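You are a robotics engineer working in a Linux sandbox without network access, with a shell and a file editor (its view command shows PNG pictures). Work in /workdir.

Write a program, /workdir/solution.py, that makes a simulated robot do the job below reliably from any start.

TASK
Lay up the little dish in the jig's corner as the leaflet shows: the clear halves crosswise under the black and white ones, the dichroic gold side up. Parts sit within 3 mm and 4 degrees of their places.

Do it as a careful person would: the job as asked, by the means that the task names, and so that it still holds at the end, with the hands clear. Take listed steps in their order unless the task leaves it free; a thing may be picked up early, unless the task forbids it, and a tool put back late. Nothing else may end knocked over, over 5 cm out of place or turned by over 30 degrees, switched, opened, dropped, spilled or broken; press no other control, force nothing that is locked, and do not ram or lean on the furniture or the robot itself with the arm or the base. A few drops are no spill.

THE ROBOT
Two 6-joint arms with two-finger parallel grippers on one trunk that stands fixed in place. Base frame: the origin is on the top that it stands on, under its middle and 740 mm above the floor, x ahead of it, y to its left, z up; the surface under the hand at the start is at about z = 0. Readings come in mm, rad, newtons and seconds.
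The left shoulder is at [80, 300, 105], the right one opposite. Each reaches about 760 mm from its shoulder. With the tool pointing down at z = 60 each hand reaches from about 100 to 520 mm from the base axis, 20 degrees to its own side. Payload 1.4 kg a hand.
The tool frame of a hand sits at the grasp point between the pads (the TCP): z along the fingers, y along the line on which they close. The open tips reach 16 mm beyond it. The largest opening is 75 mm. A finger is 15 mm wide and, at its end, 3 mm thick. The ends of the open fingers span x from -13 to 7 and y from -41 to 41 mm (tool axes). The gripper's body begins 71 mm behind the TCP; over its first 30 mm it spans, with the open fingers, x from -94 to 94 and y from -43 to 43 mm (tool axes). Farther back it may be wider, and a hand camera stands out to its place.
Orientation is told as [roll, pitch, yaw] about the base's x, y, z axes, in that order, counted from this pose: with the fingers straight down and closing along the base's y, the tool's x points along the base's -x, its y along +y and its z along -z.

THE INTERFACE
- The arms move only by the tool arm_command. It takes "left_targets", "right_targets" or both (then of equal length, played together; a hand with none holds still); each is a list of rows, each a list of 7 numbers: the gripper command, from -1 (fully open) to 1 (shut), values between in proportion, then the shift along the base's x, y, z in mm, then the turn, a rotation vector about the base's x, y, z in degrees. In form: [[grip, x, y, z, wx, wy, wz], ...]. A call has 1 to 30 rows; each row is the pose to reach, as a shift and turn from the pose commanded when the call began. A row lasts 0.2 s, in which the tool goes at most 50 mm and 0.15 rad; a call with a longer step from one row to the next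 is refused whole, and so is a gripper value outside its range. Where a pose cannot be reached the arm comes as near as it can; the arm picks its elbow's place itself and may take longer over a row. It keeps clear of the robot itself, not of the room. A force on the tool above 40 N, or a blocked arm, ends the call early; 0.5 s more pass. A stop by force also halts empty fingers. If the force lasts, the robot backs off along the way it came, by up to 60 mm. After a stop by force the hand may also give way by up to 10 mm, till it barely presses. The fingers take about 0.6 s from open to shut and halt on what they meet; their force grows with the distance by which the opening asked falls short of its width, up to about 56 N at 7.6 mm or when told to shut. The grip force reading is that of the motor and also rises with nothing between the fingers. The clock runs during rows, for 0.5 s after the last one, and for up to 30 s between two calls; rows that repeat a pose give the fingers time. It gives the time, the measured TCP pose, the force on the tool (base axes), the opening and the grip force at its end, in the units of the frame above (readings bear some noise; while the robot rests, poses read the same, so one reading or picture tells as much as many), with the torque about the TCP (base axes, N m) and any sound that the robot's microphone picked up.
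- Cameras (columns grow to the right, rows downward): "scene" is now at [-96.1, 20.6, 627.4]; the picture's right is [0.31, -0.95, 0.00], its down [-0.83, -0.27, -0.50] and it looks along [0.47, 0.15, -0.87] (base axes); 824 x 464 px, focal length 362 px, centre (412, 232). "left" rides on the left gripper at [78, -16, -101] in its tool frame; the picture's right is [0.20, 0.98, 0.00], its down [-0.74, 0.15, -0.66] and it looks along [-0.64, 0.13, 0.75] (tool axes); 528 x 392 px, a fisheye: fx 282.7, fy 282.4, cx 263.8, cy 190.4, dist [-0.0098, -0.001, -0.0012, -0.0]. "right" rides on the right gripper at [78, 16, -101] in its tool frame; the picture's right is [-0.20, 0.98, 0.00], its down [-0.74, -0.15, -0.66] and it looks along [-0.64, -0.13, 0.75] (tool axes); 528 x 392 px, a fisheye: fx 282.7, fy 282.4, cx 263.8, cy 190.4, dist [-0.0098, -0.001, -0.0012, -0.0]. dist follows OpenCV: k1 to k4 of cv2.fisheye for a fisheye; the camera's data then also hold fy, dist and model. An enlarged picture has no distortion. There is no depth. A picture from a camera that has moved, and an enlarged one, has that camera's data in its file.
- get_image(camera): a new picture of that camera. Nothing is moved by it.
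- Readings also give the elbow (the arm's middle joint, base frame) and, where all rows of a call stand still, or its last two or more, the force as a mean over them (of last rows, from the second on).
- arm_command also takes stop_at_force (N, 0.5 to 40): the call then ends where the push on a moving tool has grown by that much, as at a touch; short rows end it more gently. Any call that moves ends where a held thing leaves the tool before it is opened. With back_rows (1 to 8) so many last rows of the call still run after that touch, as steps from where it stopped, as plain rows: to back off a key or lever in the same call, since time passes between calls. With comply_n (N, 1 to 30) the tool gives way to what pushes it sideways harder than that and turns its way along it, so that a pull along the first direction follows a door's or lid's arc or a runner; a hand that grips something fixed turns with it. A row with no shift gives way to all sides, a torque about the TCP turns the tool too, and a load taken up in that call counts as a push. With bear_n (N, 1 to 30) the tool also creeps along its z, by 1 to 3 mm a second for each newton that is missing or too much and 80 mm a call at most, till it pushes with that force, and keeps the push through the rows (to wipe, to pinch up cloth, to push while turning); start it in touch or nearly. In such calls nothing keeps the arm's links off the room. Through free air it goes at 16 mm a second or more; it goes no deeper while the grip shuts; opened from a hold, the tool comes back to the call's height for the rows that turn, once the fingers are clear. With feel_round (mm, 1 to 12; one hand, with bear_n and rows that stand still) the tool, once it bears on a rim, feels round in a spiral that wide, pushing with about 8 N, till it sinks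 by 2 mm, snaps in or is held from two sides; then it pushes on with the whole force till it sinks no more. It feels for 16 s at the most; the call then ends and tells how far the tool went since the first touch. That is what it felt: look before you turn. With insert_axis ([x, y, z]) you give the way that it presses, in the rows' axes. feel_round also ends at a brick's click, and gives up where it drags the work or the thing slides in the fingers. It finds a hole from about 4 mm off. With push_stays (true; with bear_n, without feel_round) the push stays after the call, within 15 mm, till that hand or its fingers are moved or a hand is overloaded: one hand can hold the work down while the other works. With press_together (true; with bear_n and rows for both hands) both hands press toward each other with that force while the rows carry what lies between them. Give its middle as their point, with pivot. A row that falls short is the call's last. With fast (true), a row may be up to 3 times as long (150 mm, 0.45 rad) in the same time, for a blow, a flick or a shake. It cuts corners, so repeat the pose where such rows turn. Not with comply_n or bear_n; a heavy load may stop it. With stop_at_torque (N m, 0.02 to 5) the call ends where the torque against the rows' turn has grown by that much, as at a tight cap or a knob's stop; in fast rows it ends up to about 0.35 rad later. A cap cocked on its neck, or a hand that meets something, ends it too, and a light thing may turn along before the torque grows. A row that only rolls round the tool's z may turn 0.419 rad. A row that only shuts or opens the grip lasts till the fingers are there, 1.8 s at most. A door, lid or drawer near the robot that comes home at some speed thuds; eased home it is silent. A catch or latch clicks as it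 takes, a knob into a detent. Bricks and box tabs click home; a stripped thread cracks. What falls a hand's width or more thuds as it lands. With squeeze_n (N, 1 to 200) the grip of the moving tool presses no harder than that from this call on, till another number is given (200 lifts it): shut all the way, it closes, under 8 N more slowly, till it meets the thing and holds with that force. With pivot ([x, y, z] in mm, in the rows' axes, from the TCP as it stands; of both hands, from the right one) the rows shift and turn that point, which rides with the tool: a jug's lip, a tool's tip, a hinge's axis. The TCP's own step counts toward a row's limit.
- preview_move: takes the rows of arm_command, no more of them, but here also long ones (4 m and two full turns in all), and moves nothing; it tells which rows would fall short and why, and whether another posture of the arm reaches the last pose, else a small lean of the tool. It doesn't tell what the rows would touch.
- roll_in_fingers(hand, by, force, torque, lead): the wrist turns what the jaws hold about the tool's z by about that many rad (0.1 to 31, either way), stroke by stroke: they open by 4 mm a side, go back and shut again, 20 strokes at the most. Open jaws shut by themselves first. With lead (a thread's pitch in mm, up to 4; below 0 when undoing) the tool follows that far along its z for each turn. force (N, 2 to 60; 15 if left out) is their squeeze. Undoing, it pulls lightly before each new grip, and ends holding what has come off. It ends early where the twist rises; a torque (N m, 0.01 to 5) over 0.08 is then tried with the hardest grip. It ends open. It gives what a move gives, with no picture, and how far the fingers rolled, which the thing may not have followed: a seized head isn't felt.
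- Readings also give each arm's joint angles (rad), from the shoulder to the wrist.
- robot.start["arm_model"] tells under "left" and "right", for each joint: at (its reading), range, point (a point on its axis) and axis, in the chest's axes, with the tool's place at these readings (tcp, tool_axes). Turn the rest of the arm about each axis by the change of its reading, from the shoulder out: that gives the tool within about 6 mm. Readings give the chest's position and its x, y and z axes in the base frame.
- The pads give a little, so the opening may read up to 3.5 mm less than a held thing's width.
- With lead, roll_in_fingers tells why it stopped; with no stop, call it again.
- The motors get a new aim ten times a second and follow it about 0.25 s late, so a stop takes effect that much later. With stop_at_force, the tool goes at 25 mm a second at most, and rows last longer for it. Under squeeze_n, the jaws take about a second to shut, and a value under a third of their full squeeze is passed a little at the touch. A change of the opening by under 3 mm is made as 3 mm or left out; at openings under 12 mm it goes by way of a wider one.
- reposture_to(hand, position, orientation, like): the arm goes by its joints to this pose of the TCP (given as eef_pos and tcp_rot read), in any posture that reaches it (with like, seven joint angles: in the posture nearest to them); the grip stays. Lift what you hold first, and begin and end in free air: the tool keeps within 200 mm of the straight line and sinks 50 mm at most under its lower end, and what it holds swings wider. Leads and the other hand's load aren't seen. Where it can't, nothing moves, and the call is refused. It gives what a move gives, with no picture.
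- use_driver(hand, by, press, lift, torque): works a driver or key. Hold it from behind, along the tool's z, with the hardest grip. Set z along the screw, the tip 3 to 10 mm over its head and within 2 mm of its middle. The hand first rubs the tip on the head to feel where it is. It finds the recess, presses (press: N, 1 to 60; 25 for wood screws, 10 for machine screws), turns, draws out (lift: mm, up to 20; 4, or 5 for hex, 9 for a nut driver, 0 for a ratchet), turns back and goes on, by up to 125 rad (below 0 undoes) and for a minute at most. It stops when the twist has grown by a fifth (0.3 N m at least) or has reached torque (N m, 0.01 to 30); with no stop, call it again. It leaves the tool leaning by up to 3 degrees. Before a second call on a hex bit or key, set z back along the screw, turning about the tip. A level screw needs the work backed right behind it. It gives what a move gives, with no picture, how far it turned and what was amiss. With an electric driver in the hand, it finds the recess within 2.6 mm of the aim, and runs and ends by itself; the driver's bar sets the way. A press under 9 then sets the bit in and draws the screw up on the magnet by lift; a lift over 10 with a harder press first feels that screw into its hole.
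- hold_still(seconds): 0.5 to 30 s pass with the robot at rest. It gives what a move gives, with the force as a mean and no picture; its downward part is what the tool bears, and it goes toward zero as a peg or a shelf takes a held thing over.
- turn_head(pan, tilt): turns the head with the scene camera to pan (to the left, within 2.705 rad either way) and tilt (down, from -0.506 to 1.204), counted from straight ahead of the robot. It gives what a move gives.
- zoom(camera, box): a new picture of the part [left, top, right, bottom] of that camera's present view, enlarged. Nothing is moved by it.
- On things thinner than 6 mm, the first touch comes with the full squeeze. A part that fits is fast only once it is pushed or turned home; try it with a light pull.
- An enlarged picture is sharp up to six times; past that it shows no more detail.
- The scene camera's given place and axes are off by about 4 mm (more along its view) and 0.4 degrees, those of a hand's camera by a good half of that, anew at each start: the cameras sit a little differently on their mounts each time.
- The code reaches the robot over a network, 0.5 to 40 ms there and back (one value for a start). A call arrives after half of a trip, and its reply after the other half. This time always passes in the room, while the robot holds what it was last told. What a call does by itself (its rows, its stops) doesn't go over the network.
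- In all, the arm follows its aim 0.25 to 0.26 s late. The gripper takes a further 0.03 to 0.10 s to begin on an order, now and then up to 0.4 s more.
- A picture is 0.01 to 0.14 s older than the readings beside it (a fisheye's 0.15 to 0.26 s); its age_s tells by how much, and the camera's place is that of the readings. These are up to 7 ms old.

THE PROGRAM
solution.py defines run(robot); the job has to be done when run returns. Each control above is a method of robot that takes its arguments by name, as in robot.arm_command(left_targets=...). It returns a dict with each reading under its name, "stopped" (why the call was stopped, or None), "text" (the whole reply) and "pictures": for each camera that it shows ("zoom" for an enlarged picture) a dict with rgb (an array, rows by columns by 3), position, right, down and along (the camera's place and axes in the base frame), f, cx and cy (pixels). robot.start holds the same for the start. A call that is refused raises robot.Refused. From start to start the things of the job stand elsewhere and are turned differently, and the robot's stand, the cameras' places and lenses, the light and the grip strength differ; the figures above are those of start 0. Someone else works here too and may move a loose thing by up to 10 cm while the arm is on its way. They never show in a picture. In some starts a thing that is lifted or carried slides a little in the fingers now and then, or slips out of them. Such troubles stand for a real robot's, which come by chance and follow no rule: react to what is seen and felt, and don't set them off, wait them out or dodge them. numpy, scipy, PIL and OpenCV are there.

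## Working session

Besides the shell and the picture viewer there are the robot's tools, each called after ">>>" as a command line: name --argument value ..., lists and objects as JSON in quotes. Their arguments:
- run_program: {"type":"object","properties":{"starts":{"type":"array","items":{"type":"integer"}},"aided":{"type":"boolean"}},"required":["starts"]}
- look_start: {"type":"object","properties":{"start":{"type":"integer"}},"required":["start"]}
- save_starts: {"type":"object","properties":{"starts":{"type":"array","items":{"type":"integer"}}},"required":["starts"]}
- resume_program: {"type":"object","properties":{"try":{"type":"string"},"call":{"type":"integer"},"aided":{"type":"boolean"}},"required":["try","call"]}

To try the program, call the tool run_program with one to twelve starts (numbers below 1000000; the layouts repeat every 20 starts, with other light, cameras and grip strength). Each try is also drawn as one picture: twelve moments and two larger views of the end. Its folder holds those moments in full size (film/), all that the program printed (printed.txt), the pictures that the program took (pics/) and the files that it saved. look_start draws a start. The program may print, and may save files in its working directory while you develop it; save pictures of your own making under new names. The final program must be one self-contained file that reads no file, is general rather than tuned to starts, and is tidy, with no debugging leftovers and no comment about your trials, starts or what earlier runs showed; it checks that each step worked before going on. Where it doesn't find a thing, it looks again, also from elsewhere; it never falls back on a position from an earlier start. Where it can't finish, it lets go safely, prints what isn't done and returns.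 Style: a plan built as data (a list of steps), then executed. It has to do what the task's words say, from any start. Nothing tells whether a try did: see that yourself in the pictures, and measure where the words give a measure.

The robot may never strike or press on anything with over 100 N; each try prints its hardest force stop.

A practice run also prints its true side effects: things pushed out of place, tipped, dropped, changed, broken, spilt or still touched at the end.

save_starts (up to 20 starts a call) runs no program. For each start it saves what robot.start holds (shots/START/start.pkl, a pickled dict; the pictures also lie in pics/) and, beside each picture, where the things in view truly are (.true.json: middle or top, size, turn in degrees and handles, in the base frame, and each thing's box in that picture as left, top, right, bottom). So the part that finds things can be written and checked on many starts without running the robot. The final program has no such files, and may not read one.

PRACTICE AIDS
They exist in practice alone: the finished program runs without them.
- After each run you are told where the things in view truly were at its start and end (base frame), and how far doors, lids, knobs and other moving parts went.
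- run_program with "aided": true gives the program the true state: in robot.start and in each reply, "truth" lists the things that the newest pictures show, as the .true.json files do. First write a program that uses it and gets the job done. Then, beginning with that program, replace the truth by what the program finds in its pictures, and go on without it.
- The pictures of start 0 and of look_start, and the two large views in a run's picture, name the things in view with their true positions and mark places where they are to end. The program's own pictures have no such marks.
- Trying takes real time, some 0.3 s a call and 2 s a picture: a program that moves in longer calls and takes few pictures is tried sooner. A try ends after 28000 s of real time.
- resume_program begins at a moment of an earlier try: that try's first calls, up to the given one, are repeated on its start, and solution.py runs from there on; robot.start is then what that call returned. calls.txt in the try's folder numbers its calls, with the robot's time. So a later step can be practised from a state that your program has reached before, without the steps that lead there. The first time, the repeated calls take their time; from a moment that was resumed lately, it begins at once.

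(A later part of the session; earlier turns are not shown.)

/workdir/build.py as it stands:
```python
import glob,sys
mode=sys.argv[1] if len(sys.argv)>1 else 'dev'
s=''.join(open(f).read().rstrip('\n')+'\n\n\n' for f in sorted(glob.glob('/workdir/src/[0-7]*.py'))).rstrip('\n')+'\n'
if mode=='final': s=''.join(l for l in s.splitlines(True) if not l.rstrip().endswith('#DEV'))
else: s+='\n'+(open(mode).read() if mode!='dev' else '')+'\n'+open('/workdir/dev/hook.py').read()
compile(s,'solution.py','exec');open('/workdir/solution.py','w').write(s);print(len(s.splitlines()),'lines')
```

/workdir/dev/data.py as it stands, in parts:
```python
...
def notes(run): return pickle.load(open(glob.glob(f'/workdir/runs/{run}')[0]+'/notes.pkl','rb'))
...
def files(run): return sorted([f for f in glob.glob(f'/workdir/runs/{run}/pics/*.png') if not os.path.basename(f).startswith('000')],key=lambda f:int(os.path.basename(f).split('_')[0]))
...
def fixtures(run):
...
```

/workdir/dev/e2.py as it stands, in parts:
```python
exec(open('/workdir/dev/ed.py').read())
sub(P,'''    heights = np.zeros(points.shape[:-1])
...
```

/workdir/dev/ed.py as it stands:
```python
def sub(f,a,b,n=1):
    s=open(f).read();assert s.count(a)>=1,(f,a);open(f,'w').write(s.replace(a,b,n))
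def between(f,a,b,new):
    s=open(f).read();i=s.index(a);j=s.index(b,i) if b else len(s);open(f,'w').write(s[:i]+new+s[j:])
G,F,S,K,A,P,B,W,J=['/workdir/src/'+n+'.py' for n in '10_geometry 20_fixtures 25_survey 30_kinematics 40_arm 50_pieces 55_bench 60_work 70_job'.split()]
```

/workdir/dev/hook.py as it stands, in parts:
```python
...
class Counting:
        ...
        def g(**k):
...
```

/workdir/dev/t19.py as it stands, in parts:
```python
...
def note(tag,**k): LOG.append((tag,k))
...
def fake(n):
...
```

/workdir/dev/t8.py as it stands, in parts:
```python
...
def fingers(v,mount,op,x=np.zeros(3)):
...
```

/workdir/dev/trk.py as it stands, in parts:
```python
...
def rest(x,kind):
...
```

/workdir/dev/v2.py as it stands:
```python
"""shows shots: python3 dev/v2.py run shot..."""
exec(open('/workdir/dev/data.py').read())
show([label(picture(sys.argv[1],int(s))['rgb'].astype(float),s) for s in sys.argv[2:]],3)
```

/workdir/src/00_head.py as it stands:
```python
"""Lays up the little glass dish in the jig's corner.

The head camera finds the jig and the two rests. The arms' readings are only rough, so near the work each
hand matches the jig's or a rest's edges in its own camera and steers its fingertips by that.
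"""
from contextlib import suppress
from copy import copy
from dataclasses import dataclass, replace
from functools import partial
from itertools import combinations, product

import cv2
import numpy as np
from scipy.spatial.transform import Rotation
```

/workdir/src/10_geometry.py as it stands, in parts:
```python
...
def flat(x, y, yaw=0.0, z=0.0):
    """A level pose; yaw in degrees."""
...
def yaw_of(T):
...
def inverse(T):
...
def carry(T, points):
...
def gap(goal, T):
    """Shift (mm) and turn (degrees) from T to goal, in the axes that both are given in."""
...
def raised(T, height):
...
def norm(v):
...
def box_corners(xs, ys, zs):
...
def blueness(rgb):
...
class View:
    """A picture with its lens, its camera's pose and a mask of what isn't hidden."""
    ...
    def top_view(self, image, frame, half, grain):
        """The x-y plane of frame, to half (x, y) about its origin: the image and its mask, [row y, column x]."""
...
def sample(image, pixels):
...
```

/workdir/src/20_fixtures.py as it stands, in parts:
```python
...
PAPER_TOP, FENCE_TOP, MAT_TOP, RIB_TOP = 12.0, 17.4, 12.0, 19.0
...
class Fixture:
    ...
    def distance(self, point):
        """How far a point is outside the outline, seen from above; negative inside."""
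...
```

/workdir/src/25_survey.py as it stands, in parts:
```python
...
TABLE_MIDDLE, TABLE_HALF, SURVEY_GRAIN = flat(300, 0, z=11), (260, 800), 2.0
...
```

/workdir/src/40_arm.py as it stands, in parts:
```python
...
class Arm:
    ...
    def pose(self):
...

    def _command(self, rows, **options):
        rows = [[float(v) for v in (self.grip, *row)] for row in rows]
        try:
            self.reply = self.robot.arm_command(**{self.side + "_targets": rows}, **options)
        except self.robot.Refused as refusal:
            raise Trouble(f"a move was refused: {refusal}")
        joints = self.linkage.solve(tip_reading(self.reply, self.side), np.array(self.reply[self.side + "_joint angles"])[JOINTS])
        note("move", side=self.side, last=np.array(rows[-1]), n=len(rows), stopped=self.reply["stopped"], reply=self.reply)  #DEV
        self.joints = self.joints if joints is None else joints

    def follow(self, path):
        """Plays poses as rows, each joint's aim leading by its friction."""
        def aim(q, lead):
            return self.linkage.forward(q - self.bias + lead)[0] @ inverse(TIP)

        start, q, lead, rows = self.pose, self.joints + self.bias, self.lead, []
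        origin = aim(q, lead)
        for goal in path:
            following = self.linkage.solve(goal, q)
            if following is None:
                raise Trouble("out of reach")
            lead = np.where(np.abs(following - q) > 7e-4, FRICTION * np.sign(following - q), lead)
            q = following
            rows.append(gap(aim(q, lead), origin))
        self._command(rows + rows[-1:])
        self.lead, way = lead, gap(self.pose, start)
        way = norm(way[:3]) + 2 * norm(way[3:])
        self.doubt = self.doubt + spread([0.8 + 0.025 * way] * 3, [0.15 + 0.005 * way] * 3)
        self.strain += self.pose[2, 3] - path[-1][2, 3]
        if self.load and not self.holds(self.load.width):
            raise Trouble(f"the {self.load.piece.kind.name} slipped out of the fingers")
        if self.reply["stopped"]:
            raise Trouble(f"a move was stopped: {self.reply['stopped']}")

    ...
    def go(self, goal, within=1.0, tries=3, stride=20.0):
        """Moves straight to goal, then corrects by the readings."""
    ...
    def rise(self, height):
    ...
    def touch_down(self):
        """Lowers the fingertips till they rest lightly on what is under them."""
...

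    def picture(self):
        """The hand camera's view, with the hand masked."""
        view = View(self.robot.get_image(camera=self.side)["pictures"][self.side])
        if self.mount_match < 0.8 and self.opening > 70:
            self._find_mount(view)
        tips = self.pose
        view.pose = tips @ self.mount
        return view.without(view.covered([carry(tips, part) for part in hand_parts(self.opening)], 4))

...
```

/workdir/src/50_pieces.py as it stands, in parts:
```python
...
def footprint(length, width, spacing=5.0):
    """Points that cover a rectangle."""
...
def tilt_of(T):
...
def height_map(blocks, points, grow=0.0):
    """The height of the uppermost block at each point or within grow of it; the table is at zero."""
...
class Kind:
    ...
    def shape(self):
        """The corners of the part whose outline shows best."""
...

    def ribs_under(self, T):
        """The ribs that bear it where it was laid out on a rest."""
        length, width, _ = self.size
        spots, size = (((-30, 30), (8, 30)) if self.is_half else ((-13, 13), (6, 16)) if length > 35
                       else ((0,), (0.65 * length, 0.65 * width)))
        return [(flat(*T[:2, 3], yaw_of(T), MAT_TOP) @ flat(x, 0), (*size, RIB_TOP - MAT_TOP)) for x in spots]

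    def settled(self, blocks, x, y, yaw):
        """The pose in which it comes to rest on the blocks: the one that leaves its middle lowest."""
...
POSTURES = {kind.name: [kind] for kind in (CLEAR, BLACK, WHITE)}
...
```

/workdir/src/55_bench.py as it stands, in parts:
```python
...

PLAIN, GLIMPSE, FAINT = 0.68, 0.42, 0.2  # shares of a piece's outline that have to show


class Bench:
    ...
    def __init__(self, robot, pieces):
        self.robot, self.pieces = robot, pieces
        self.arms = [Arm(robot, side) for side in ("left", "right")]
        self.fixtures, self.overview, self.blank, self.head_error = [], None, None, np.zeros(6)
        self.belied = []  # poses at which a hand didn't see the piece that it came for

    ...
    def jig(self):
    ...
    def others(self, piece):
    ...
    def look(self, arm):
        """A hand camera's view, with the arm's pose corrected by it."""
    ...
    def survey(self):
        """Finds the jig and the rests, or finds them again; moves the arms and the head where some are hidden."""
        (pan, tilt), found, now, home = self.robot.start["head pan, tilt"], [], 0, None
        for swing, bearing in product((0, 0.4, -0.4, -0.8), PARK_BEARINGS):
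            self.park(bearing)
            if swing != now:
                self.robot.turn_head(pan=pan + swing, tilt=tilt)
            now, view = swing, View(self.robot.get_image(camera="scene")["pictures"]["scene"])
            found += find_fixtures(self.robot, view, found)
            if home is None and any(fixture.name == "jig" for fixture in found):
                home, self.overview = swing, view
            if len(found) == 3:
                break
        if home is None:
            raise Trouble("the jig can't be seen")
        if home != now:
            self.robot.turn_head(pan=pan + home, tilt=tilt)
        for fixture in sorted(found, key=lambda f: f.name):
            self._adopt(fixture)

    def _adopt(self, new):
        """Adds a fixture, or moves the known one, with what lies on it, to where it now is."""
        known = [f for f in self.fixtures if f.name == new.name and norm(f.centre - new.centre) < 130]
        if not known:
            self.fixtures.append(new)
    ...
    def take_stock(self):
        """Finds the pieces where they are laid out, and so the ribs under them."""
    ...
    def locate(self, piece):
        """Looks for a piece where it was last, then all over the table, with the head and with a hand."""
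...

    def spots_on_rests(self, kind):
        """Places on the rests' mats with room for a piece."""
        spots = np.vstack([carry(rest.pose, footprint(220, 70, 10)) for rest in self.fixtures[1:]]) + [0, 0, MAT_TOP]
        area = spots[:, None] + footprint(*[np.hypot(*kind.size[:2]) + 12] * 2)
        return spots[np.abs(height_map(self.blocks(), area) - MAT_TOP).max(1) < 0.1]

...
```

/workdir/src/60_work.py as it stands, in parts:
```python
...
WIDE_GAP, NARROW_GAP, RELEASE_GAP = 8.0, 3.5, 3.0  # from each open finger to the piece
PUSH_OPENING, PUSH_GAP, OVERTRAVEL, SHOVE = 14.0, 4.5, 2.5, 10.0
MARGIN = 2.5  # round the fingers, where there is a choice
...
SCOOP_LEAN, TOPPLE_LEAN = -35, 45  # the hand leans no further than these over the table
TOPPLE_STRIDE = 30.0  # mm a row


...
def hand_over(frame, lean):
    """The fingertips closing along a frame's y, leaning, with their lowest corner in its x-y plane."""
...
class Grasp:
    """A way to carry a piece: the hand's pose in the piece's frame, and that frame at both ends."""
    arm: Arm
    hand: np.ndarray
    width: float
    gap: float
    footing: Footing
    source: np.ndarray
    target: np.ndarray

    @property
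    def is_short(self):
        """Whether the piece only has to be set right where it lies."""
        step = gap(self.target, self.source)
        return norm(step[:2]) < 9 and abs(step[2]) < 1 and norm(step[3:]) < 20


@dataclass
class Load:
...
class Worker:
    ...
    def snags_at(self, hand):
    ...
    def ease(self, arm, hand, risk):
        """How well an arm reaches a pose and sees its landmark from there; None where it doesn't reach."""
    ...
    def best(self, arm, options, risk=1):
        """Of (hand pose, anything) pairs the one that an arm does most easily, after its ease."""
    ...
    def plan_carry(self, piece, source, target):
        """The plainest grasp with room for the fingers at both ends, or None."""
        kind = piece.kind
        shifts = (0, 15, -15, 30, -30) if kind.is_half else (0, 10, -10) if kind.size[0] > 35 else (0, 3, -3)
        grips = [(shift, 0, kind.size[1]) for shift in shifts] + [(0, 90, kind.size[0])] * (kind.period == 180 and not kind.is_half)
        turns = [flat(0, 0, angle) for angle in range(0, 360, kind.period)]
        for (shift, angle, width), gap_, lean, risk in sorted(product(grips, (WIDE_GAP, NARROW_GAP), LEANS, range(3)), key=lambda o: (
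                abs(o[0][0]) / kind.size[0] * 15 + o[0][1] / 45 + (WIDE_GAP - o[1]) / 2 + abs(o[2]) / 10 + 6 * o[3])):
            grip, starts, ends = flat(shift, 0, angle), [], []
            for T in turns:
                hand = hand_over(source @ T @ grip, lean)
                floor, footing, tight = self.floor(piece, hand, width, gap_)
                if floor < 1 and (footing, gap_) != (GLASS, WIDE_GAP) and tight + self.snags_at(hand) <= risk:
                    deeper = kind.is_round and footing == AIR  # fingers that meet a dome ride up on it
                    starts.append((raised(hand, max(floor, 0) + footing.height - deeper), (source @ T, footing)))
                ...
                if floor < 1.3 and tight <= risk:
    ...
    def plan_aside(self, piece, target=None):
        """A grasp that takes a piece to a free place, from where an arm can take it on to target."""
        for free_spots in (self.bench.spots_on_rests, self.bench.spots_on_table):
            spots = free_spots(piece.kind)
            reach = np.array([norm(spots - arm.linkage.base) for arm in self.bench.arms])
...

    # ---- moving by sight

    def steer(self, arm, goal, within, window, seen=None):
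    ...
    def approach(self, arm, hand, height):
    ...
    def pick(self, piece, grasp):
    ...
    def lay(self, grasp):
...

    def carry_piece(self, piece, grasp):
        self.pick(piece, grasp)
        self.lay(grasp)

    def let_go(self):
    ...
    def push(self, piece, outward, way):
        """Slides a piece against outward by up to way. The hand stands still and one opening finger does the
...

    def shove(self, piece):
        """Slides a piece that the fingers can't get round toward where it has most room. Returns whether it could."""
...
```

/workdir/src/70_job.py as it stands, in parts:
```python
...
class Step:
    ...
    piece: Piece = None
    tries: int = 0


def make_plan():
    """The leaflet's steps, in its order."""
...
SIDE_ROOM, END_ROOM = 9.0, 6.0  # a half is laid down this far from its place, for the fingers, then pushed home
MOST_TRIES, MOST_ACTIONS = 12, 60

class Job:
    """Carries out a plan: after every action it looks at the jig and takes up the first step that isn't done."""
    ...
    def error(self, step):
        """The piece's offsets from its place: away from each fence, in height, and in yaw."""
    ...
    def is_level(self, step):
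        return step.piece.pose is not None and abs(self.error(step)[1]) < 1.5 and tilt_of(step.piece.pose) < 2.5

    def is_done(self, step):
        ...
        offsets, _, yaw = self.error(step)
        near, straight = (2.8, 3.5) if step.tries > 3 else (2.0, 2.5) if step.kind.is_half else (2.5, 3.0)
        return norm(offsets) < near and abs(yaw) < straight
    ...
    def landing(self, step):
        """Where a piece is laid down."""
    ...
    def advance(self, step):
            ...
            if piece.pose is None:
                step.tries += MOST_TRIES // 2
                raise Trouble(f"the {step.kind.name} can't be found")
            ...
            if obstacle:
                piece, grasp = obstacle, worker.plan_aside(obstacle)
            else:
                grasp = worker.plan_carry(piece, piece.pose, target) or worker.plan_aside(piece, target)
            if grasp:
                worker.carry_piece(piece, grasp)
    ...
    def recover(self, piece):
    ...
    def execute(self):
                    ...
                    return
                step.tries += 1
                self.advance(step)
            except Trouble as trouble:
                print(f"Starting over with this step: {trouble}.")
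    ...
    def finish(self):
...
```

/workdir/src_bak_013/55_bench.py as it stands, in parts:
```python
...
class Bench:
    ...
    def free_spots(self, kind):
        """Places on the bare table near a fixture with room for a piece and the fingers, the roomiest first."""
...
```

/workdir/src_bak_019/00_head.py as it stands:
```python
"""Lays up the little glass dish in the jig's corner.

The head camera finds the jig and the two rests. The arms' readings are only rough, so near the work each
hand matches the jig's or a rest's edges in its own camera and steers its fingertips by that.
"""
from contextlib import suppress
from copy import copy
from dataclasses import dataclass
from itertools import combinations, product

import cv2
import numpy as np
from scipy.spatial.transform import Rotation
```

View /workdir/dev/a.png

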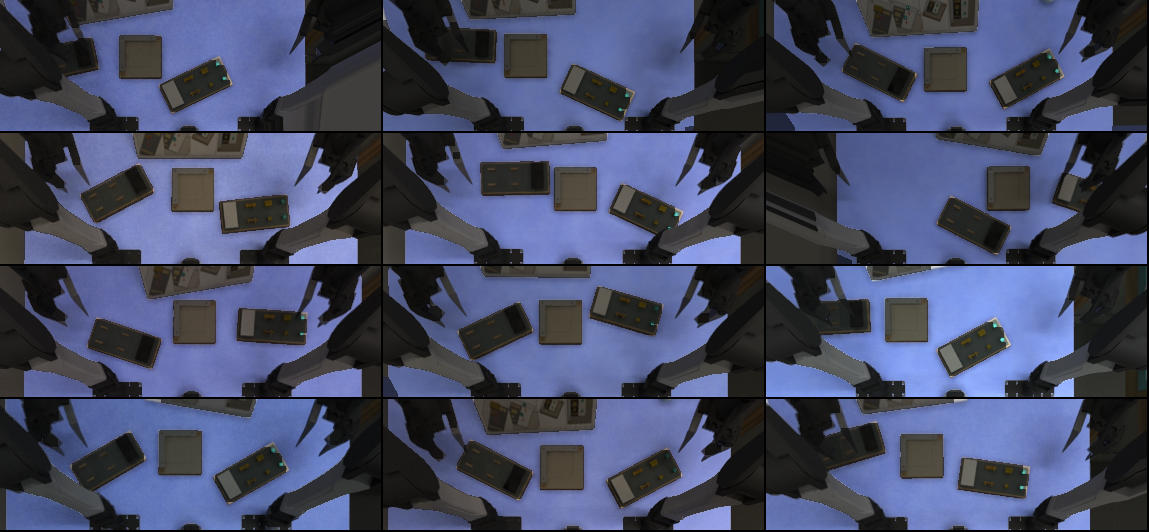

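```bash
cd /workdir && cat > dev/p.py <<'E'
exec(open('/workdir/dev/ed.py').read())
sub('/workdir/src/00_head.py','\nfrom functools import partial','')
# ---- arm
sub(A,'''    def _command(self, rows, **options):
        rows = [[float(v) for v in (self.grip, *row)] for row in rows]
''','''    def _command(self, rows, first_grip=None, **options):
        rows = [[float(v) for v in (self.grip if k or first_grip is None else first_grip, *row)] for k, row in enumerate(rows)]
''')
sub(A,'    def follow(self, path):','    def follow(self, path, first_grip=None):')
sub(A,'self._command(rows + rows[-1:])','self._command(rows + rows[-1:], first_grip)')
sub(A,'''    def picture(self):''','''    def open_on_the_way(self, path):
        """Follows poses and lets go once the hand is moving."""
        shut, self.grip, self.load = self.grip, -0.2, None
        self.follow(path, shut)

    def picture(self):''')
# ---- bench
sub(B,'''        self.belied = []''','''        self.chart = None  # a top view of how far the bare table reaches round each spot
        self.belied = []''')
sub(B,'''that have to show
''','''that have to show
CHART_GRAIN = 4.0
''')
sub(B,'''            self._adopt(fixture)

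''','''            self._adopt(fixture)
        rgb, seen = self.overview.top_view(self.overview.rgb, TABLE_MIDDLE, TABLE_HALF, CHART_GRAIN)
        bare = cv2.morphologyEx(((blueness(rgb) > 0.07) & seen).astype(np.uint8), cv2.MORPH_CLOSE, np.ones((7, 7)))  # small pieces aside
        self.chart = CHART_GRAIN * cv2.distanceTransform(np.pad(bare, 1), cv2.DIST_L2, 5)[1:-1, 1:-1]

''')
between(B,'    def spots_on_rests',None,'''    def bare_round(self, points, piece):
        """How far the bare table reaches round each point; the piece itself doesn't count."""
        cells = (points[..., :2] - TABLE_MIDDLE[:2, 3] + TABLE_HALF) / CHART_GRAIN
        reach = [norm(points[..., :2] - other.pose[:2, 3]) - np.hypot(*other.kind.size[:2]) / 2 for other in self.others(piece)]
        return np.min([sample(self.chart, np.atleast_3d(cells).reshape(len(points), -1, 2)).reshape(points.shape[:-1]), *reach], 0)

    def spots_on_rests(self, piece):
        """Places on the rests' mats with room for a piece."""
        spots = np.vstack([carry(rest.pose, footprint(220, 70, 10)) for rest in self.fixtures[1:]]) + [0, 0, MAT_TOP]
        area = spots[:, None] + footprint(*[np.hypot(*piece.kind.size[:2]) + 12] * 2)
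        return spots[np.abs(height_map(self.blocks(), area) - MAT_TOP).max(1) < 0.1]

    def spots_on_table(self, piece, spacing=12):
        """Places on the bare table near a fixture with room for a piece and the fingers."""
        spots, radius = footprint(400, 1000, spacing) + (300, 0, 0), np.hypot(*piece.kind.size[:2]) / 2
        near = np.min([fixture.distance(spots) for fixture in self.fixtures], 0) < radius + 70
        return spots[near & (self.bare_round(spots, piece) > radius + 20)]
''')
sub(B,'np.atleast_3d(cells).reshape(len(points), -1, 2)','cells.reshape(len(points), -1, 2)')
# ---- grips
sub(P,'''    def ribs_under(self, T):''','''    @property
    def grips(self):
        """The ways to take it by its edges: the shift along it, the turn of the closing line from across it, the width."""
        length, width, _ = self.size
        shifts = (0, 15, -15, 30, -30) if self.is_half else (0, 10, -10) if length > 35 else (0, 3, -3)
        return [(shift, 0, width) for shift in shifts] + [(0, 90, length)] * (self.period == 180 and not self.is_half)

    def ribs_under(self, T):''')
between(W,'        shifts = (0, 15, -15','        turns = [flat','')
sub(W,'product(grips, (WIDE_GAP','product(kind.grips, (WIDE_GAP')
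sub(W,'spots = free_spots(piece.kind)','spots = free_spots(piece)')
sub(W,'OVERTRAVEL, SHOVE = 14.0, 4.5, 2.5, 10.0','OVERTRAVEL, SHOVE = 14.0, 4.5, 2.5, 20.0')
sub(W,'''TOPPLE_STRIDE = 30.0  # mm a row
''','''TOPPLE_WAY = [(-30, 0, 0), (-60, 0, 0), (-85, 0, 4), (-100, 0, 25)]  # a row each
''')
sub(W,'''    # ---- moving by sight
''','''    def plan_scoop(self, piece, source, arm):
        """The best grip in which the hand leans far back, over bare table, as best gives it."""
        options = []
        for start in (source @ flat(0, 0, angle) for angle in range(0, 360, piece.kind.period)):
            hand = hand_over(start, SCOOP_LEAN)
            if self.bench.bare_round(carry(start, box_corners((65, 100), (0,), (0,))), piece).min() > 50 and not self.snags_at(hand):
                floor, footing, _ = self.floor(piece, hand, piece.kind.size[1], WIDE_GAP)
                if floor < 1:
                    options.append((raised(hand, max(floor, 0) + footing.height), (start, footing)))
        return self.best(arm, options)

    def plan_stretch(self, piece, arm):
        """A frame on the table behind which it is widely bare, and along which an arm can draw its hand back; or None."""
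        frames = [flat(*spot[:2], yaw) for spot in footprint(400, 1200, 25) + (300, 0, 0) for yaw in range(0, 360, 20)
                  if 200 < norm(spot - arm.linkage.base) < 540]
        room = self.bench.bare_round(np.array([carry(T, box_corners(range(-200, 1, 25), (0,), (0,))) for T in frames]), piece).min(1)
        for k in np.argsort(-room)[:(room > 40).sum()]:
            if all(self.ease(arm, hand_over(frames[k] @ pose(position=way), TOPPLE_LEAN), 0) for way in ((0, 0, 0), TOPPLE_WAY[-1])):
                return frames[k]
        return None

    def plan_overturn(self, piece):
        """A grasp that stands a piece on its end, or else one that takes it to where that can be done; or None."""
        stretches = {arm: self.plan_stretch(piece, arm) for arm in self.bench.arms}
        arms = [arm for arm in stretches if stretches[arm] is not None]
        for arm in arms:
            scoop = self.plan_scoop(piece, piece.pose, arm)
            if scoop:
                _, hand, (start, footing) = scoop
                target = hand_over(stretches[arm], TOPPLE_LEAN) @ inverse(hand) @ start
                note("grasp", name=piece.kind.name, side=arm.side, topple=stretches[arm][:2, 3], yaw=yaw_of(stretches[arm]), at=start[:3, 3], start=yaw_of(start))  #DEV
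                return Grasp(arm, inverse(start) @ hand, piece.kind.size[1], WIDE_GAP, footing, start, target)
        places = [flat(*spot[:2], yaw) for spot in self.bench.spots_on_table(piece, 30) for yaw in range(0, piece.kind.period, 45)]
        rated = [(scoop[0], T) for T in places for arm in arms for scoop in [self.plan_scoop(piece, T, arm)] if scoop]
        rated.sort(key=lambda r: norm(gap(r[1], piece.pose)[:2]) / 400 - r[0])
        return next(filter(None, (self.plan_carry(piece, piece.pose, T) for _, T in rated[:40:4])), None)

    # ---- moving by sight
''')
sub(W,'''    def carry_piece(self, piece, grasp):
        self.pick(piece, grasp)
        self.lay(grasp)
''','''    def topple(self, grasp):
        """Stands the held piece on its end, nearly upright, and lets go on the move: it falls on its other face."""
        arm, piece = grasp.arm, grasp.arm.load.piece
        hand = raised(grasp.target, -carry(grasp.target, piece.kind.shape)[:, 2].min()) @ inverse(arm.load.held)
        arm.rise(75)
        self.approach(arm, hand, 75 - hand[2, 3])
        arm.go(raised(hand, 25))
        self.bench.look(arm)
        arm.go(raised(hand, 4), tries=1, stride=6)
        arm.touch_down()
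        note("topple", tips=arm.pose[:3, 3], want=hand[:3, 3], tilt=tilt_of(arm.pose), strain=arm.strain)  #DEV
        if globals().get("PEEK"): arm.picture()  #DEV
        back = flat(0, 0, yaw_of(hand) + 180)
        piece.pose = flat(*(hand[:3, 3] + carry(back, TOPPLE_WAY[1]))[:2])
        arm.open_on_the_way([pose(position=carry(back, way)) @ arm.pose for way in TOPPLE_WAY])
        self.bench.locate(piece)

    def carry_piece(self, piece, grasp):
        self.pick(piece, grasp)
        (self.topple if tilt_of(grasp.target) > 45 else self.lay)(grasp)
''')
between(W,'    def shove(self',None,'''    def can_take(self, piece, T):
        """Whether there is ample room for the fingers round a piece at T."""
        for (shift, angle, width), side in product(piece.kind.grips, (0, 180)):
            hand = hand_over(T @ flat(shift, 0, angle + side), 0)
            floor, _, tight = self.floor(piece, hand, width, NARROW_GAP)
            if floor < 1 and not (tight or self.snags_at(hand)) and any(self.ease(arm, hand, 1) for arm in self.bench.arms):
                return True
        return False

    def shove(self, piece):
        """Slides a piece that the fingers can't get round toward the nearest place where they can, or else the way that is
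        free for longest. Returns whether it could."""
        blocks, options = self.bench.blocks(piece), []
        for outward in (flat(0, 0, yaw_of(piece.pose) + angle)[:3, 0] for angle in range(0, 360, 90)):
            T, way, arrived = piece.pose, 0, False
            while way < 150 and not arrived:
                level, T = T[2, 3], piece.kind.settled(blocks, *(T[:3, 3] - 7 * outward)[:2], yaw_of(piece.pose))
                if T[2, 3] > level + 1:
                    break
                way, arrived = way + 7, self.can_take(piece, T)
            options.append((way if arrived else 1000 - way, way, outward))
        note("shove", options=[o[0] for o in options])  #DEV
        return any(self.push(piece, outward, min(way, SHOVE)) for _, way, outward in sorted(options, key=lambda o: o[0]) if way)
''')
# ---- job
sub(J,'''    tries: int = 0
''','''    tries: int = 0
    corrections: int = 0  # the tries that began with the piece about in its place
''')
sub(J,'MOST_TRIES, MOST_ACTIONS = 12, 60','MOST_TRIES, MOST_ACTIONS = 20, 90')
sub(J,'''        return step.piece.pose is not None and abs(self.error(step)[1]) < 1.5 and tilt_of(step.piece.pose) < 2.5
''','''        piece = step.piece
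        return piece.pose is not None and piece.kind == step.kind and abs(self.error(step)[1]) < 1.5 and tilt_of(piece.pose) < 2.5
''')
sub(J,'if step.tries > 3 else','if step.corrections > 2 else')
sub(J,'''                piece, grasp = obstacle, worker.plan_aside(obstacle)
''','''                piece, grasp = obstacle, worker.plan_aside(obstacle)
            elif piece.kind.overturn:
                grasp = worker.plan_overturn(piece)
''')
sub(J,'''                step.tries += 1
''','''                step.tries += 1
                step.corrections += self.is_level(step) and norm(self.error(step)[0]) < 15
''')
sub(J,"step.tries += MOST_TRIES // 2","step.tries += MOST_TRIES // 2")
E
python3 dev/p.py && python3 build.py && cat > dev/t49.py <<'E'
exec(open('/workdir/dev/t19.py').read().split("if __name__")[0]);note0=note;exec(open('/workdir/dev/data.py').read().split('\n',1)[1])
def chart(b,run):
    f=[i+1 for i,n in enumerate(files(run)[:8]) if 'scene' in n][0];v=View(picture(run,f))
    rgb, seen = v.top_view(v.rgb, TABLE_MIDDLE, TABLE_HALF, CHART_GRAIN)
    bare = cv2.morphologyEx(((blueness(rgb) > 0.07) & seen).astype(np.uint8), cv2.MORPH_CLOSE, np.ones((7, 7)))
    b.chart = CHART_GRAIN * cv2.distanceTransform(np.pad(bare, 1), cv2.DIST_L2, 5)[1:-1, 1:-1]
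RUNS={}
for d in sorted(glob.glob('/workdir/runs/01[6-9]*/notes.pkl')): run=d.split('/')[-2];RUNS[int(run.split('start')[1])%20]=run
if __name__=='__main__':
  for n,run in sorted(RUNS.items()):
    job=fake(n);b=job.bench;w=job.worker;chart(b,run);t0=time.time();o=[]
    for s in job.plan[:4]: s.piece.pose=job.landing(s)
    p=job.plan[4].piece;p.kind=POSTURES[p.kind.name][1]
    for arm in b.arms:
        T=w.plan_stretch(p,arm);o.append('None' if T is None else f'{T[:2,3].round()} {yaw_of(T):.0f} room {b.bare_round(carry(T, box_corners(range(-200, 1, 25), (0,), (0,))),p).min():.0f}')
    t1=time.time();g=w.plan_overturn(p)
    if g and tilt_of(g.target)<45: o.append(f'via {g.target[:2,3].round()} {yaw_of(g.target):.0f} {g.arm.side}');p.pose=g.target;g=w.plan_overturn(p)
    print(n,*o,g and (g.arm.side,round(tilt_of(g.target))),f'{t1-t0:.0f}s {time.time()-t1:.0f}s',sep=' | ')
E
python3 dev/t49.py
```

```text
1864 lines
0 | [500. -12.] -20 room 56 | [ 453. -208.] 40 room 111 | via [300.  29.] -45 right | ('right', 80) | 1s 4s
1 | [ 124. -110.] -100 room 86 | [124. 110.] 100 room 88 | via [ 471. -235.] -90 right | ('right', 80) | 0s 3s
2 | [147.  12.] -100 room 83 | [171. 159.] 80 room 83 | via [ 357. -235.] -90 right | ('right', 80) | 0s 2s
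3 | [ 359. -135.] -120 room 57 | [ 429. -110.] 80 room 121 | via [329.   0.] 135 right | ('right', 80) | 2s 7s
4 | None | [ 429. -257.] 60 room 119 | via [329. -88.] 135 right | ('right', 80) | 1s 4s
5 | [147.  12.] -100 room 87 | [ 453. -208.] 80 room 106 | via [ 329. -353.] 90 right | ('right', 80) | 1s 3s
6 | [ 147. -159.] -80 room 65 | [124. -12.] 100 room 64 | via [ 443. -147.] -90 right | ('right', 80) | 1s 2s
7 | [406. 159.] -60 room 140 | [312. 159.] 120 room 79 | via [443. -88.] -45 right | ('right', 80) | 3s 8s
8 | [ 171. -110.] -80 room 90 | [147.  12.] 100 room 91 | via [ 500. -206.] -90 right | ('right', 80) | 1s 4s
9 | [147.  12.] -100 room 86 | [171. 159.] 80 room 80 | via [ 329. -118.] -45 right | ('right', 80) | 1s 3s
10 | [ 312. -159.] -120 room 75 | [ 406. -159.] 60 room 144 | via [ 300. -118.] 45 right | ('left', 80) | 1s 5s
11 | [ 124. -110.] -100 room 76 | [ 453. -233.] 40 room 101 | via [414. -88.] 90 right | ('right', 80) | 1s 3s
12 | [ 171. -159.] -80 room 84 | [147.  61.] 80 room 76 | via [ 443. -265.] -90 right | ('right', 80) | 1s 3s
13 | [429. 110.] -80 room 135 | [359. 135.] 120 room 72 | via [ 186. -294.] 90 right | ('right', 80) | 2s 7s
14 | [100. -86.] -100 room 61 | [ 453. -380.] -80 room 99 | via [ 300. -147.] -45 right | ('right', 80) | 1s 3s
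16 | [429.  37.] -80 room 135 | [359. 135.] 120 room 89 | via [ 186. -294.] 90 right | ('right', 80) | 1s 6s
17 | [124.  12.] -100 room 72 | [ 429. -184.] 80 room 128 | via [ 357. -147.] 90 right | ('right', 80) | 1s 4s
18 | [ 171. -135.] -80 room 90 | [147. -12.] 100 room 93 | via [ 471. -265.] 90 right | ('right', 80) | 1s 3s
19 | [453. 453.] 60 room 47 | [ 406. -233.] 60 room 118 | via [300. -88.] 135 right | ('right', 80) | 2s 5s
```

```bash
cd /workdir && sed -i 's/footprint(400, 1200, 25) + (300, 0, 0)/footprint(340, 1200, 25) + (320, 0, 0)/' src/60_work.py && cat > dev/x5.py <<'E'
PEEK=True
def run(robot):
    job=Job(robot,make_plan());b=job.bench;w=job.worker
    b.survey();b.take_stock()
    for k in ([7,4,8],[6,5,9])[round(b.jig.pose[1,3]/50)%2]:
        p=job.plan[k].piece
        for want in (180,0):
            for tries in range(5):
                if p.pose is None: b.locate(p)
                if p.pose is None or p.kind.overturn==want: break
                try:
                    g=w.plan_overturn(p)
                    if g: w.carry_piece(p,g)
                    else: note('NOPLAN');w.shove(p)
                except Trouble as t: note('TROUBLE',why=str(t));job.recover(p)
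                note('RESULT',name=p.kind.name,want=want,over=p.kind.overturn,at=None if p.pose is None else p.pose[:3,3])
        if p.pose is not None:
            try: w.carry_piece(p,w.plan_aside(p))
            except Trouble as t: note('TROUBLE',why=str(t));job.recover(p)
    job.finish()
E
python3 build.py dev/x5.py
```

```text
1884 lines
```

>>> run_program --starts '[2,1]' --aided true

```text
start 2: the program ran to its end; ended at 550 s after 387 calls; force stops 0; side effects: none; picture: runs/021_start2/film.png
truly, at the start (base frame, mm): clear glass half middle [275.0, 374.0, 21.0], turned -62.0 degrees; clear glass half middle [318.0, 295.0, 21.0], turned -62.0 degrees; black glass half middle [360.0, 215.0, 21.0], turned -62.0 degrees; white glass half middle [225.0, -157.0, 21.0], turned -84.0 degrees; broad dichroic bar middle [263.0, -235.0, 21.0], turned -84.0 degrees; slim dichroic bar middle [204.0, -242.0, 21.0], turned -84.0 degrees; dichroic oblong middle [271.0, -305.0, 21.0], turned -84.0 degrees; little dichroic square middle [211.0, -311.0, 21.0], turned -84.0 degrees; turquoise frit pebble middle [277.0, -360.0, 23.0], turned -84.0 degrees; turquoise frit pebble middle [217.0, -367.0, 23.0], turned -84.0 degrees; ribbed sheet rest middle [318.0, 295.0, 10.0], turned -62.0 degrees; ribbed offcut rest middle [235.0, -256.0, 10.0], turned -84.0 degrees; sealed aqua frit jar middle [630.0, -420.0, 48.0], turned -102.0 degrees; lay-up leaflet middle [561.0, 3.0, 133.0], turned -90.0 degrees; sealed ivory frit jar middle [660.0, -520.0, 48.0], turned -82.0 degrees
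truly, at the end (base frame, mm): clear glass half middle [275.0, 374.0, 21.0], turned -62.0 degrees; clear glass half middle [318.0, 295.0, 21.0], turned -62.0 degrees; black glass half middle [360.0, 215.0, 21.0], turned -62.0 degrees; white glass half middle [225.0, -157.0, 21.0], turned -84.0 degrees; broad dichroic bar middle [263.0, -235.0, 21.0], turned -84.0 degrees; slim dichroic bar middle [404.0, -399.0, 2.0], turned 179.0 degrees; dichroic oblong middle [164.0, 45.0, 2.0], turned 180.0 degrees; little dichroic square middle [211.0, -311.0, 21.0], turned -84.0 degrees; turquoise frit pebble middle [277.0, -360.0, 23.0], turned -84.0 degrees; turquoise frit pebble middle [278.0, -334.0, 16.0], turned -150.0 degrees; ribbed sheet rest middle [318.0, 295.0, 10.0], turned -62.0 degrees; ribbed offcut rest middle [235.0, -256.0, 10.0], turned -84.0 degrees; sealed aqua frit jar middle [630.0, -420.0, 48.0], turned -102.0 degrees; sealed ivory frit jar middle [660.0, -520.0, 48.0], turned -82.0 degrees

start 1: the program ran to its end; ended at 536 s after 375 calls; force stops 0; side effects: none; picture: runs/021_start1/film.png
truly, at the start (base frame, mm): clear glass half middle [318.0, 377.0, 21.0], turned -84.0 degrees; clear glass half middle [327.0, 287.0, 21.0], turned -84.0 degrees; black glass half middle [337.0, 198.0, 21.0], turned -84.0 degrees; white glass half middle [281.0, -171.0, 21.0], turned -66.0 degrees; broad dichroic bar middle [342.0, -234.0, 21.0], turned -66.0 degrees; slim dichroic bar middle [287.0, -259.0, 21.0], turned -66.0 degrees; dichroic oblong middle [371.0, -298.0, 21.0], turned -66.0 degrees; little dichroic square middle [316.0, -322.0, 21.0], turned -66.0 degrees; turquoise frit pebble middle [394.0, -349.0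, 23.0], turned -66.0 degrees; turquoise frit pebble middle [339.0, -373.0, 23.0], turned -66.0 degrees; ribbed sheet rest middle [327.0, 287.0, 10.0], turned -84.0 degrees; ribbed offcut rest middle [322.0, -263.0, 10.0], turned -66.0 degrees; sealed aqua frit jar middle [630.0, -370.0, 48.0], turned -102.0 degrees; sealed ivory frit jar middle [660.0, -470.0, 48.0], turned -82.0 degrees; lay-up leaflet middle [607.0, 8.0, 133.0], turned -106.0 degrees
truly, at the end (base frame, mm): clear glass half middle [318.0, 377.0, 21.0], turned -84.0 degrees; clear glass half middle [327.0, 287.0, 21.0], turned -84.0 degrees; black glass half middle [337.0, 198.0, 21.0], turned -84.0 degrees; white glass half middle [281.0, -171.0, 21.0], turned -66.0 degrees; broad dichroic bar middle [165.0, 68.0, 2.0], turned -180.0 degrees; slim dichroic bar middle [287.0, -259.0, 21.0], turned -66.0 degrees; dichroic oblong middle [371.0, -298.0, 21.0], turned -66.0 degrees; little dichroic square middle [284.0, -221.0, 14.0], turned 91.0 degrees; turquoise frit pebble middle [394.0, -349.0, 23.0], turned -66.0 degrees; turquoise frit pebble middle [564.0, -452.0, 4.0], turned -145.0 degrees; ribbed sheet rest middle [327.0, 287.0, 10.0], turned -84.0 degrees; ribbed offcut rest middle [322.0, -263.0, 10.0], turned -66.0 degrees; sealed aqua frit jar middle [630.0, -370.0, 48.0], turned -102.0 degrees; sealed ivory frit jar middle [660.0, -470.0, 48.0], turned -82.0 degrees
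```

```bash
cd /workdir && cat > dev/t50.py <<'E'
exec(open('/workdir/dev/data.py').read())
for run in sys.argv[1:]:
    name=None;last={}
    for t,k in notes(run):
        if t=='grasp': name=k['name']
        if t=='truth':
            for x in k['things']:
                if name and name.split()[0] in x['name'] and 'jar' not in x['name'] and (name!='pebble' or x['foot_top_z'][0]!=19 or x['tilt']): last[name]=(x['centre'],x['tilt'],x['yaw'],x['foot_top_z'])
        f=lambda ks:' '.join(f'{a}={np.round(k[a],1)}' for a in ks if a in k)
        if t=='grasp' and 'topple' in k: print(k['call'],name,k['side'],f(['topple','yaw','at','start']))
        if t=='gripped': print('   ',k['call'],'grip',f(['opening','tips']),end='')
        if t=='topple': print('   ',k['call'],f(['tips','want','tilt','strain']),end='')
        if t=='TROUBLE' or t=='NOPLAN': print('   ',k['call'],t,k.get('why'))
        if t=='RESULT': print('\n   ->',k['shot'],name,'want',k['want'],'got',k['over'],k['at'],'TRUE',last.get(name))
E
python3 dev/t50.py 021_start2 021_start1 | cut -c1-200
```

```text
    23 grip opening=20.3 tips=-2.6
   -> 17 oblong want 180 got 0 [ 357.52 -293.81    0.  ] TRUE ([362.0, -299.0, 2.0], 0, 88.0, [0.0, 3.0])
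33 oblong right topple=[174.3 208.2] yaw=80.0 at=[ 357.5 -293.8    0. ] start=-90.4
    50 grip opening=20.3 tips=0.9    63 tips=[175.7 209.5  14.7] want=[174.2 207.6  12.1] tilt=45.8 strain=3.2
   -> 25 oblong want 180 got 180 [172.12 187.7   -0.  ] TRUE ([178.0, 184.0, 2.0], 180, 80.0, [0.0, 3.0])
68 oblong left topple=[150.   12.2] yaw=-100.0 at=[172.1 187.7  -0. ] start=-99.5
    90 grip opening=20.7 tips=0.2    100 tips=[150.    7.6  14.6] want=[150.   12.   13.4] tilt=46.1 strain=2.7
   -> 35 oblong want 0 got 0 [155.85  42.35  -0.  ] TRUE ([162.0, 40.0, 2.0], 0, -101.0, [0.0, 3.0])
    125 grip opening=20.3 tips=0.0    147 grip opening=5.1 tips=-1.9
   -> 50 slim bar want 180 got 0 [ 356.92 -264.75    0.  ] TRUE ([362.0, -267.0, 2.0], 0, 93.0, [0.0, 3.0])
159 slim bar right topple=[ 417.1 -428.6] yaw=-80.0 at=[ 356.9 -264.7    0. ] start=-90.2
    176 grip opening=5.1 tips=0.7    189 tips=[ 417.2 -430.1   18.7] want=[ 417.1 -428.1   19.6] tilt=45.3 strain=2.7
   -> 58 slim bar want 180 got 180 [ 410.09 -390.96   -0.  ] TRUE ([415.0, -393.0, 2.0], 180, -81.0, [0.0, 3.0])
194 slim bar right topple=[ 417.1 -428.6] yaw=-80.0 at=[ 410.1 -391.    -0. ] start=100.0
    214 grip opening=5.1 tips=-1.7    229 tips=[ 417.2 -431.7   13.3] want=[ 417.6 -431.1   23.2] tilt=45.1 strain=2.4
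   -> 67 slim bar want 0 got 0 [ 406.24 -396.16   -0.  ] TRUE ([412.0, -398.0, 2.0], 0, -79.0, [0.0, 3.0])
    251 grip opening=5.1 tips=0.0    277 grip opening=14.4 tips=-2.2
   -> 82 pebble want 180 got 0 [ 329.17 -234.84    0.  ] TRUE ([333.0, -238.0, 4.0], 0, 127.0, [0.0, 9.0])
286 pebble right topple=[ 490.  -379.6] yaw=-60.0 at=[ 329.2 -234.8    0. ] start=-60.0
    304 grip opening=14.4 tips=1.3    316 tips=[ 490.4 -379.5    7. ] want=[ 489.4 -378.6    6.2] tilt=45.2 strain=2.7
   -> 90 pebble want 180 got 180 [ 476.5  -357.96   -0.  ] TRUE ([481.0, -360.0, 4.0], 180, -97.0, [0.0, 9.0])
321 pebble right topple=[ 490.  -379.6] yaw=-60.0 at=[ 476.5 -358.    -0. ] start=120.0
    339 grip opening=14.4 tips=-2.1    353 tips=[ 492.5 -382.5   -0.6] want=[ 491.5 -382.2    9.7] tilt=45.0 strain=2.6
   -> 98 pebble want 0 got 0 [ 479.49 -359.28    0.  ] TRUE ([484.0, -361.0, 4.0], 0, 0.0, [0.0, 9.0])
    373 grip opening=14.4 tips=-0.0    32 grip opening=13.4 tips=-2.9
   -> 20 square want 180 got 0 [ 244.02 -322.75    0.  ] TRUE ([243.0, -324.0, 2.0], 0, -87.0, [0.0, 3.0])
42 square right topple=[174.3 208.2] yaw=80.0 at=[ 244.  -322.8    0. ] start=-89.8
    50 TROUBLE the square isn't where it was

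   -> 27 square want 180 got 0 [ 244.43 -322.63   -0.  ] TRUE ([243.0, -324.0, 2.0], 0, -87.0, [0.0, 3.0])
    70 grip opening=13.2 tips=0.0    76 TROUBLE the square slipped out of the fingers

   -> 37 square want 180 got 0 [ 214.34 -268.29   -0.  ] TRUE ([213.0, -270.0, 2.0], 0, -135.0, [0.0, 3.0])
85 square right topple=[174.3 183.7] yaw=80.0 at=[ 214.3 -268.3   -0. ] start=131.0
    93 TROUBLE something is under the fingers

   -> 44 square want 180 got 0 [ 214.25 -268.32   -0.  ] TRUE ([213.0, -270.0, 2.0], 0, -135.0, [0.0, 3.0])
    115 grip opening=13.2 tips=0.0
   -> 50 square want 180 got 0 [ 213.24 -265.56    0.  ] TRUE ([211.0, -267.0, 2.0], 0, 180.0, [0.0, 3.0])
    141 grip opening=13.2 tips=0.0    165 grip opening=11.2 tips=-0.9
   -> 65 broad bar want 180 got 0 [ 471.37 -235.64    0.  ] TRUE ([472.0, -236.0, 2.0], 0, -88.0, [0.0, 3.0])
176 broad bar right topple=[174.3 159.2] yaw=80.0 at=[ 471.4 -235.6    0. ] start=-90.2
    193 grip opening=10.9 tips=0.6    207 tips=[174.4 163.6  22.9] want=[174.2 158.9  19.8] tilt=46.5 strain=3.0
   -> 72 broad bar want 180 got 180 [168.69 128.32  -0.  ] TRUE ([164.0, 126.0, 2.0], 180, -99.0, [0.0, 3.0])
212 broad bar left topple=[150.   36.7] yaw=-100.0 at=[168.7 128.3  -0. ] start=79.8
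    226 grip opening=11.2 tips=1.1    238 tips=[151.6  34.6  18.2] want=[150.1  37.6  19.8] tilt=46.0 strain=2.7
   -> 79 broad bar want 0 got 0 [158.4  74.   -0. ] TRUE ([155.0, 72.0, 2.0], 0, -97.0, [0.0, 3.0])
    257 grip opening=11.2 tips=0.0    285 grip opening=14.6 tips=-2.4
   -> 94 pebble want 180 got 0 [ 242.39 -352.39    0.  ] TRUE ([241.0, -354.0, 4.0], 0, -103.0, [0.0, 9.0])
296 pebble right topple=[ 490.  -428.6] yaw=-80.0 at=[ 242.4 -352.4    0. ] start=120.1
    315 grip opening=14.3 tips=1.4    330 tips=[ 490.9 -427.5    7. ] want=[ 489.8 -427.3    6.1] tilt=45.0 strain=3.1
   -> 102 pebble want 180 got 180 [ 481.4  -415.14   -0.  ] TRUE ([480.0, -415.0, 4.0], 180, -34.0, [0.0, 9.0])
335 pebble right topple=[ 490.  -428.6] yaw=-80.0 at=[ 481.4 -415.1   -0. ] start=90.0
    348 grip opening=14.6 tips=-0.1    360 tips=[ 491.4 -429.5   12.3] want=[ 490.1 -429.1    7.2] tilt=45.4 strain=3.0
   -> 109 pebble want 0 got 0 [ 484.89 -399.53    0.  ] TRUE ([483.0, -398.0, 4.0], 0, -148.0, [0.0, 9.0])
    368 TROUBLE the pebble isn't where it was
```

```bash
cd /workdir && python3 dev/n.py 021_start1 42 50 -hidden| cut -c1-170; python3 dev/n.py 021_start1 58 94 -hidden| cut -c1-170;  python3 dev/n.py 021_start1 361 375 -hidden| cut -c1-170; python3 dev/tl.py 021_start1 355 375 pebble | cut -c1-150 | tail -8; python3 dev/v2.py 021_start1 21 22 23 110 111 112
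```

```text
42/20 RESULT square want=180 over=0 at=[ 244. -322.8 0. ]
42/20 grasp square side=right topple=[174.3 208.2] yaw=80.00 at=[ 244. -322.8 0. ] start=-89.78
47/21 confirm square pro=1.00 contra=0.00 d=[ 2. -0.2 -0. -0. -0. 0.9]
50/22 confirm square pro=0.00 contra=1.00 d=[ 0.4 -0.4 -0. -0. -0. 0.6]
50/22 confirm square pro=0.00 contra=1.00 d=[ 0.4 -0.4 -0. -0. -0. 0.6]
50/22 TROUBLE the square isn't where it was
60/28 confirm square pro=1.00 contra=0.00 d=[-0.2 -0.2 -0. -0. -0. 0.4]
63/29 confirm square pro=1.00 contra=0.00 d=[ 0.1 0.6 -0. -0. 0. -0.1]
63/29 steer k=1.00 off=[ 0.6 0.6 1.2 -0.4 0.1 0.2] strain=-0.03
65/30 steer k=1.00 off=[ 0.1 -0.2 1.1 -0.2 0.1 -0. ] strain=0.98
70/30 gripped square opening=13.20 off=[-0.3 0.7 -0.2] tips=0.00
73/31 load square pro=0.17 contra=0.00 d=[-1.5 -0. -0. 0. 0. -0. ]
75/32 load square pro=0.16 contra=0.00 d=[-0.1 -0. -0. -0. 0. 0. ]
75/32 steer k=1.00 off=[ 2. 0.1 0.3 -0.2 -0.1 -0.1] strain=0.46
76/32 TROUBLE the square slipped out of the fingers
77/32 released square at=[ 367.2 -179.5 3.1] tips=3.22
85/37 search square over=0 radius=85 pro=1.00 contra=0.00 at=[ 214.3 -268.3 -0. ] yaw=41.00 tilt=0.01
85/37 search square over=180 radius=85 pro=0.46 contra=0.54 at=[ 284.2 -259.7 18.5] yaw=-41.99 tilt=49.22
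85/37 RESULT square want=180 over=0 at=[ 214.3 -268.3 -0. ]
85/37 grasp square side=right topple=[174.3 183.7] yaw=80.00 at=[ 214.3 -268.3 -0. ] start=131.00
89/38 confirm square pro=1.00 contra=0.00 d=[-0.9 3.2 -0. -0. -0. 1.2]
92/39 confirm square pro=1.00 contra=0.00 d=[-0.6 0.9 -0. 0. 0. 0.9]
92/39 steer k=1.00 off=[ 3.4 -2.4 7.4 0.2 -0.1 -2.6] strain=7.31
93/39 TROUBLE something is under the fingers
365/109 search pebble over=0 radius=85 pro=1.00 contra=0.00 at=[ 484.9 -399.5 0. ] yaw=0.00 tilt=0.00
365/109 search pebble over=180 radius=85 pro=0.00 contra=1.00 at=[ 400. -359.3 12. ] yaw=0.00 tilt=0.00
365/109 search pebble over=90 radius=85 pro=1.00 contra=0.00 at=[ 479. -394.3 0. ] yaw=121.48 tilt=0.00
365/109 RESULT pebble want=0 over=0 at=[ 484.9 -399.5 0. ]
365/109 grasp pebble side=right shift=0 angle=0 gap=8.00 lean=0 risk=0 foot=0.50 at=[ 484.9 -399.5 0. ] to=[ 365. -353.2 12. ]
368/110 confirm pebble pro=0.00 contra=1.00 d=[ 0. 0. -0. 0. 0. -0.]
368/110 TROUBLE the pebble isn't where it was
375/115 search pebble over=0 radius=85 pro=1.00 contra=0.00 at=[ 566.5 -454.2 0. ] yaw=0.00 tilt=0.00
375/115 search pebble over=180 radius=85 pro=0.00 contra=1.00 at=[ 562.9 -451.6 -0. ] yaw=0.00 tilt=0.00
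375/115 search pebble over=90 radius=85 pro=1.00 contra=0.00 at=[ 562.4 -451. 0. ] yaw=-30.93 tilt=0.00
355 106 [(394, -349, 23, -66, 0), (488, -430, 27, -179, 100)] tips  
357 107 [(394, -349, 23, -66, 0), (488, -431, 8, -179, 100)] tips  
358 107 [(394, -349, 23, -66, 0), (488, -431, 8, -178, 100)] tips  
362 108 [(394, -349, 23, -66, 0), (483, -398, 4, -148, 0)] tips  
367 109 [(394, -349, 23, -66, 0), (564, -452, 4, -145, 0)] tips  
```

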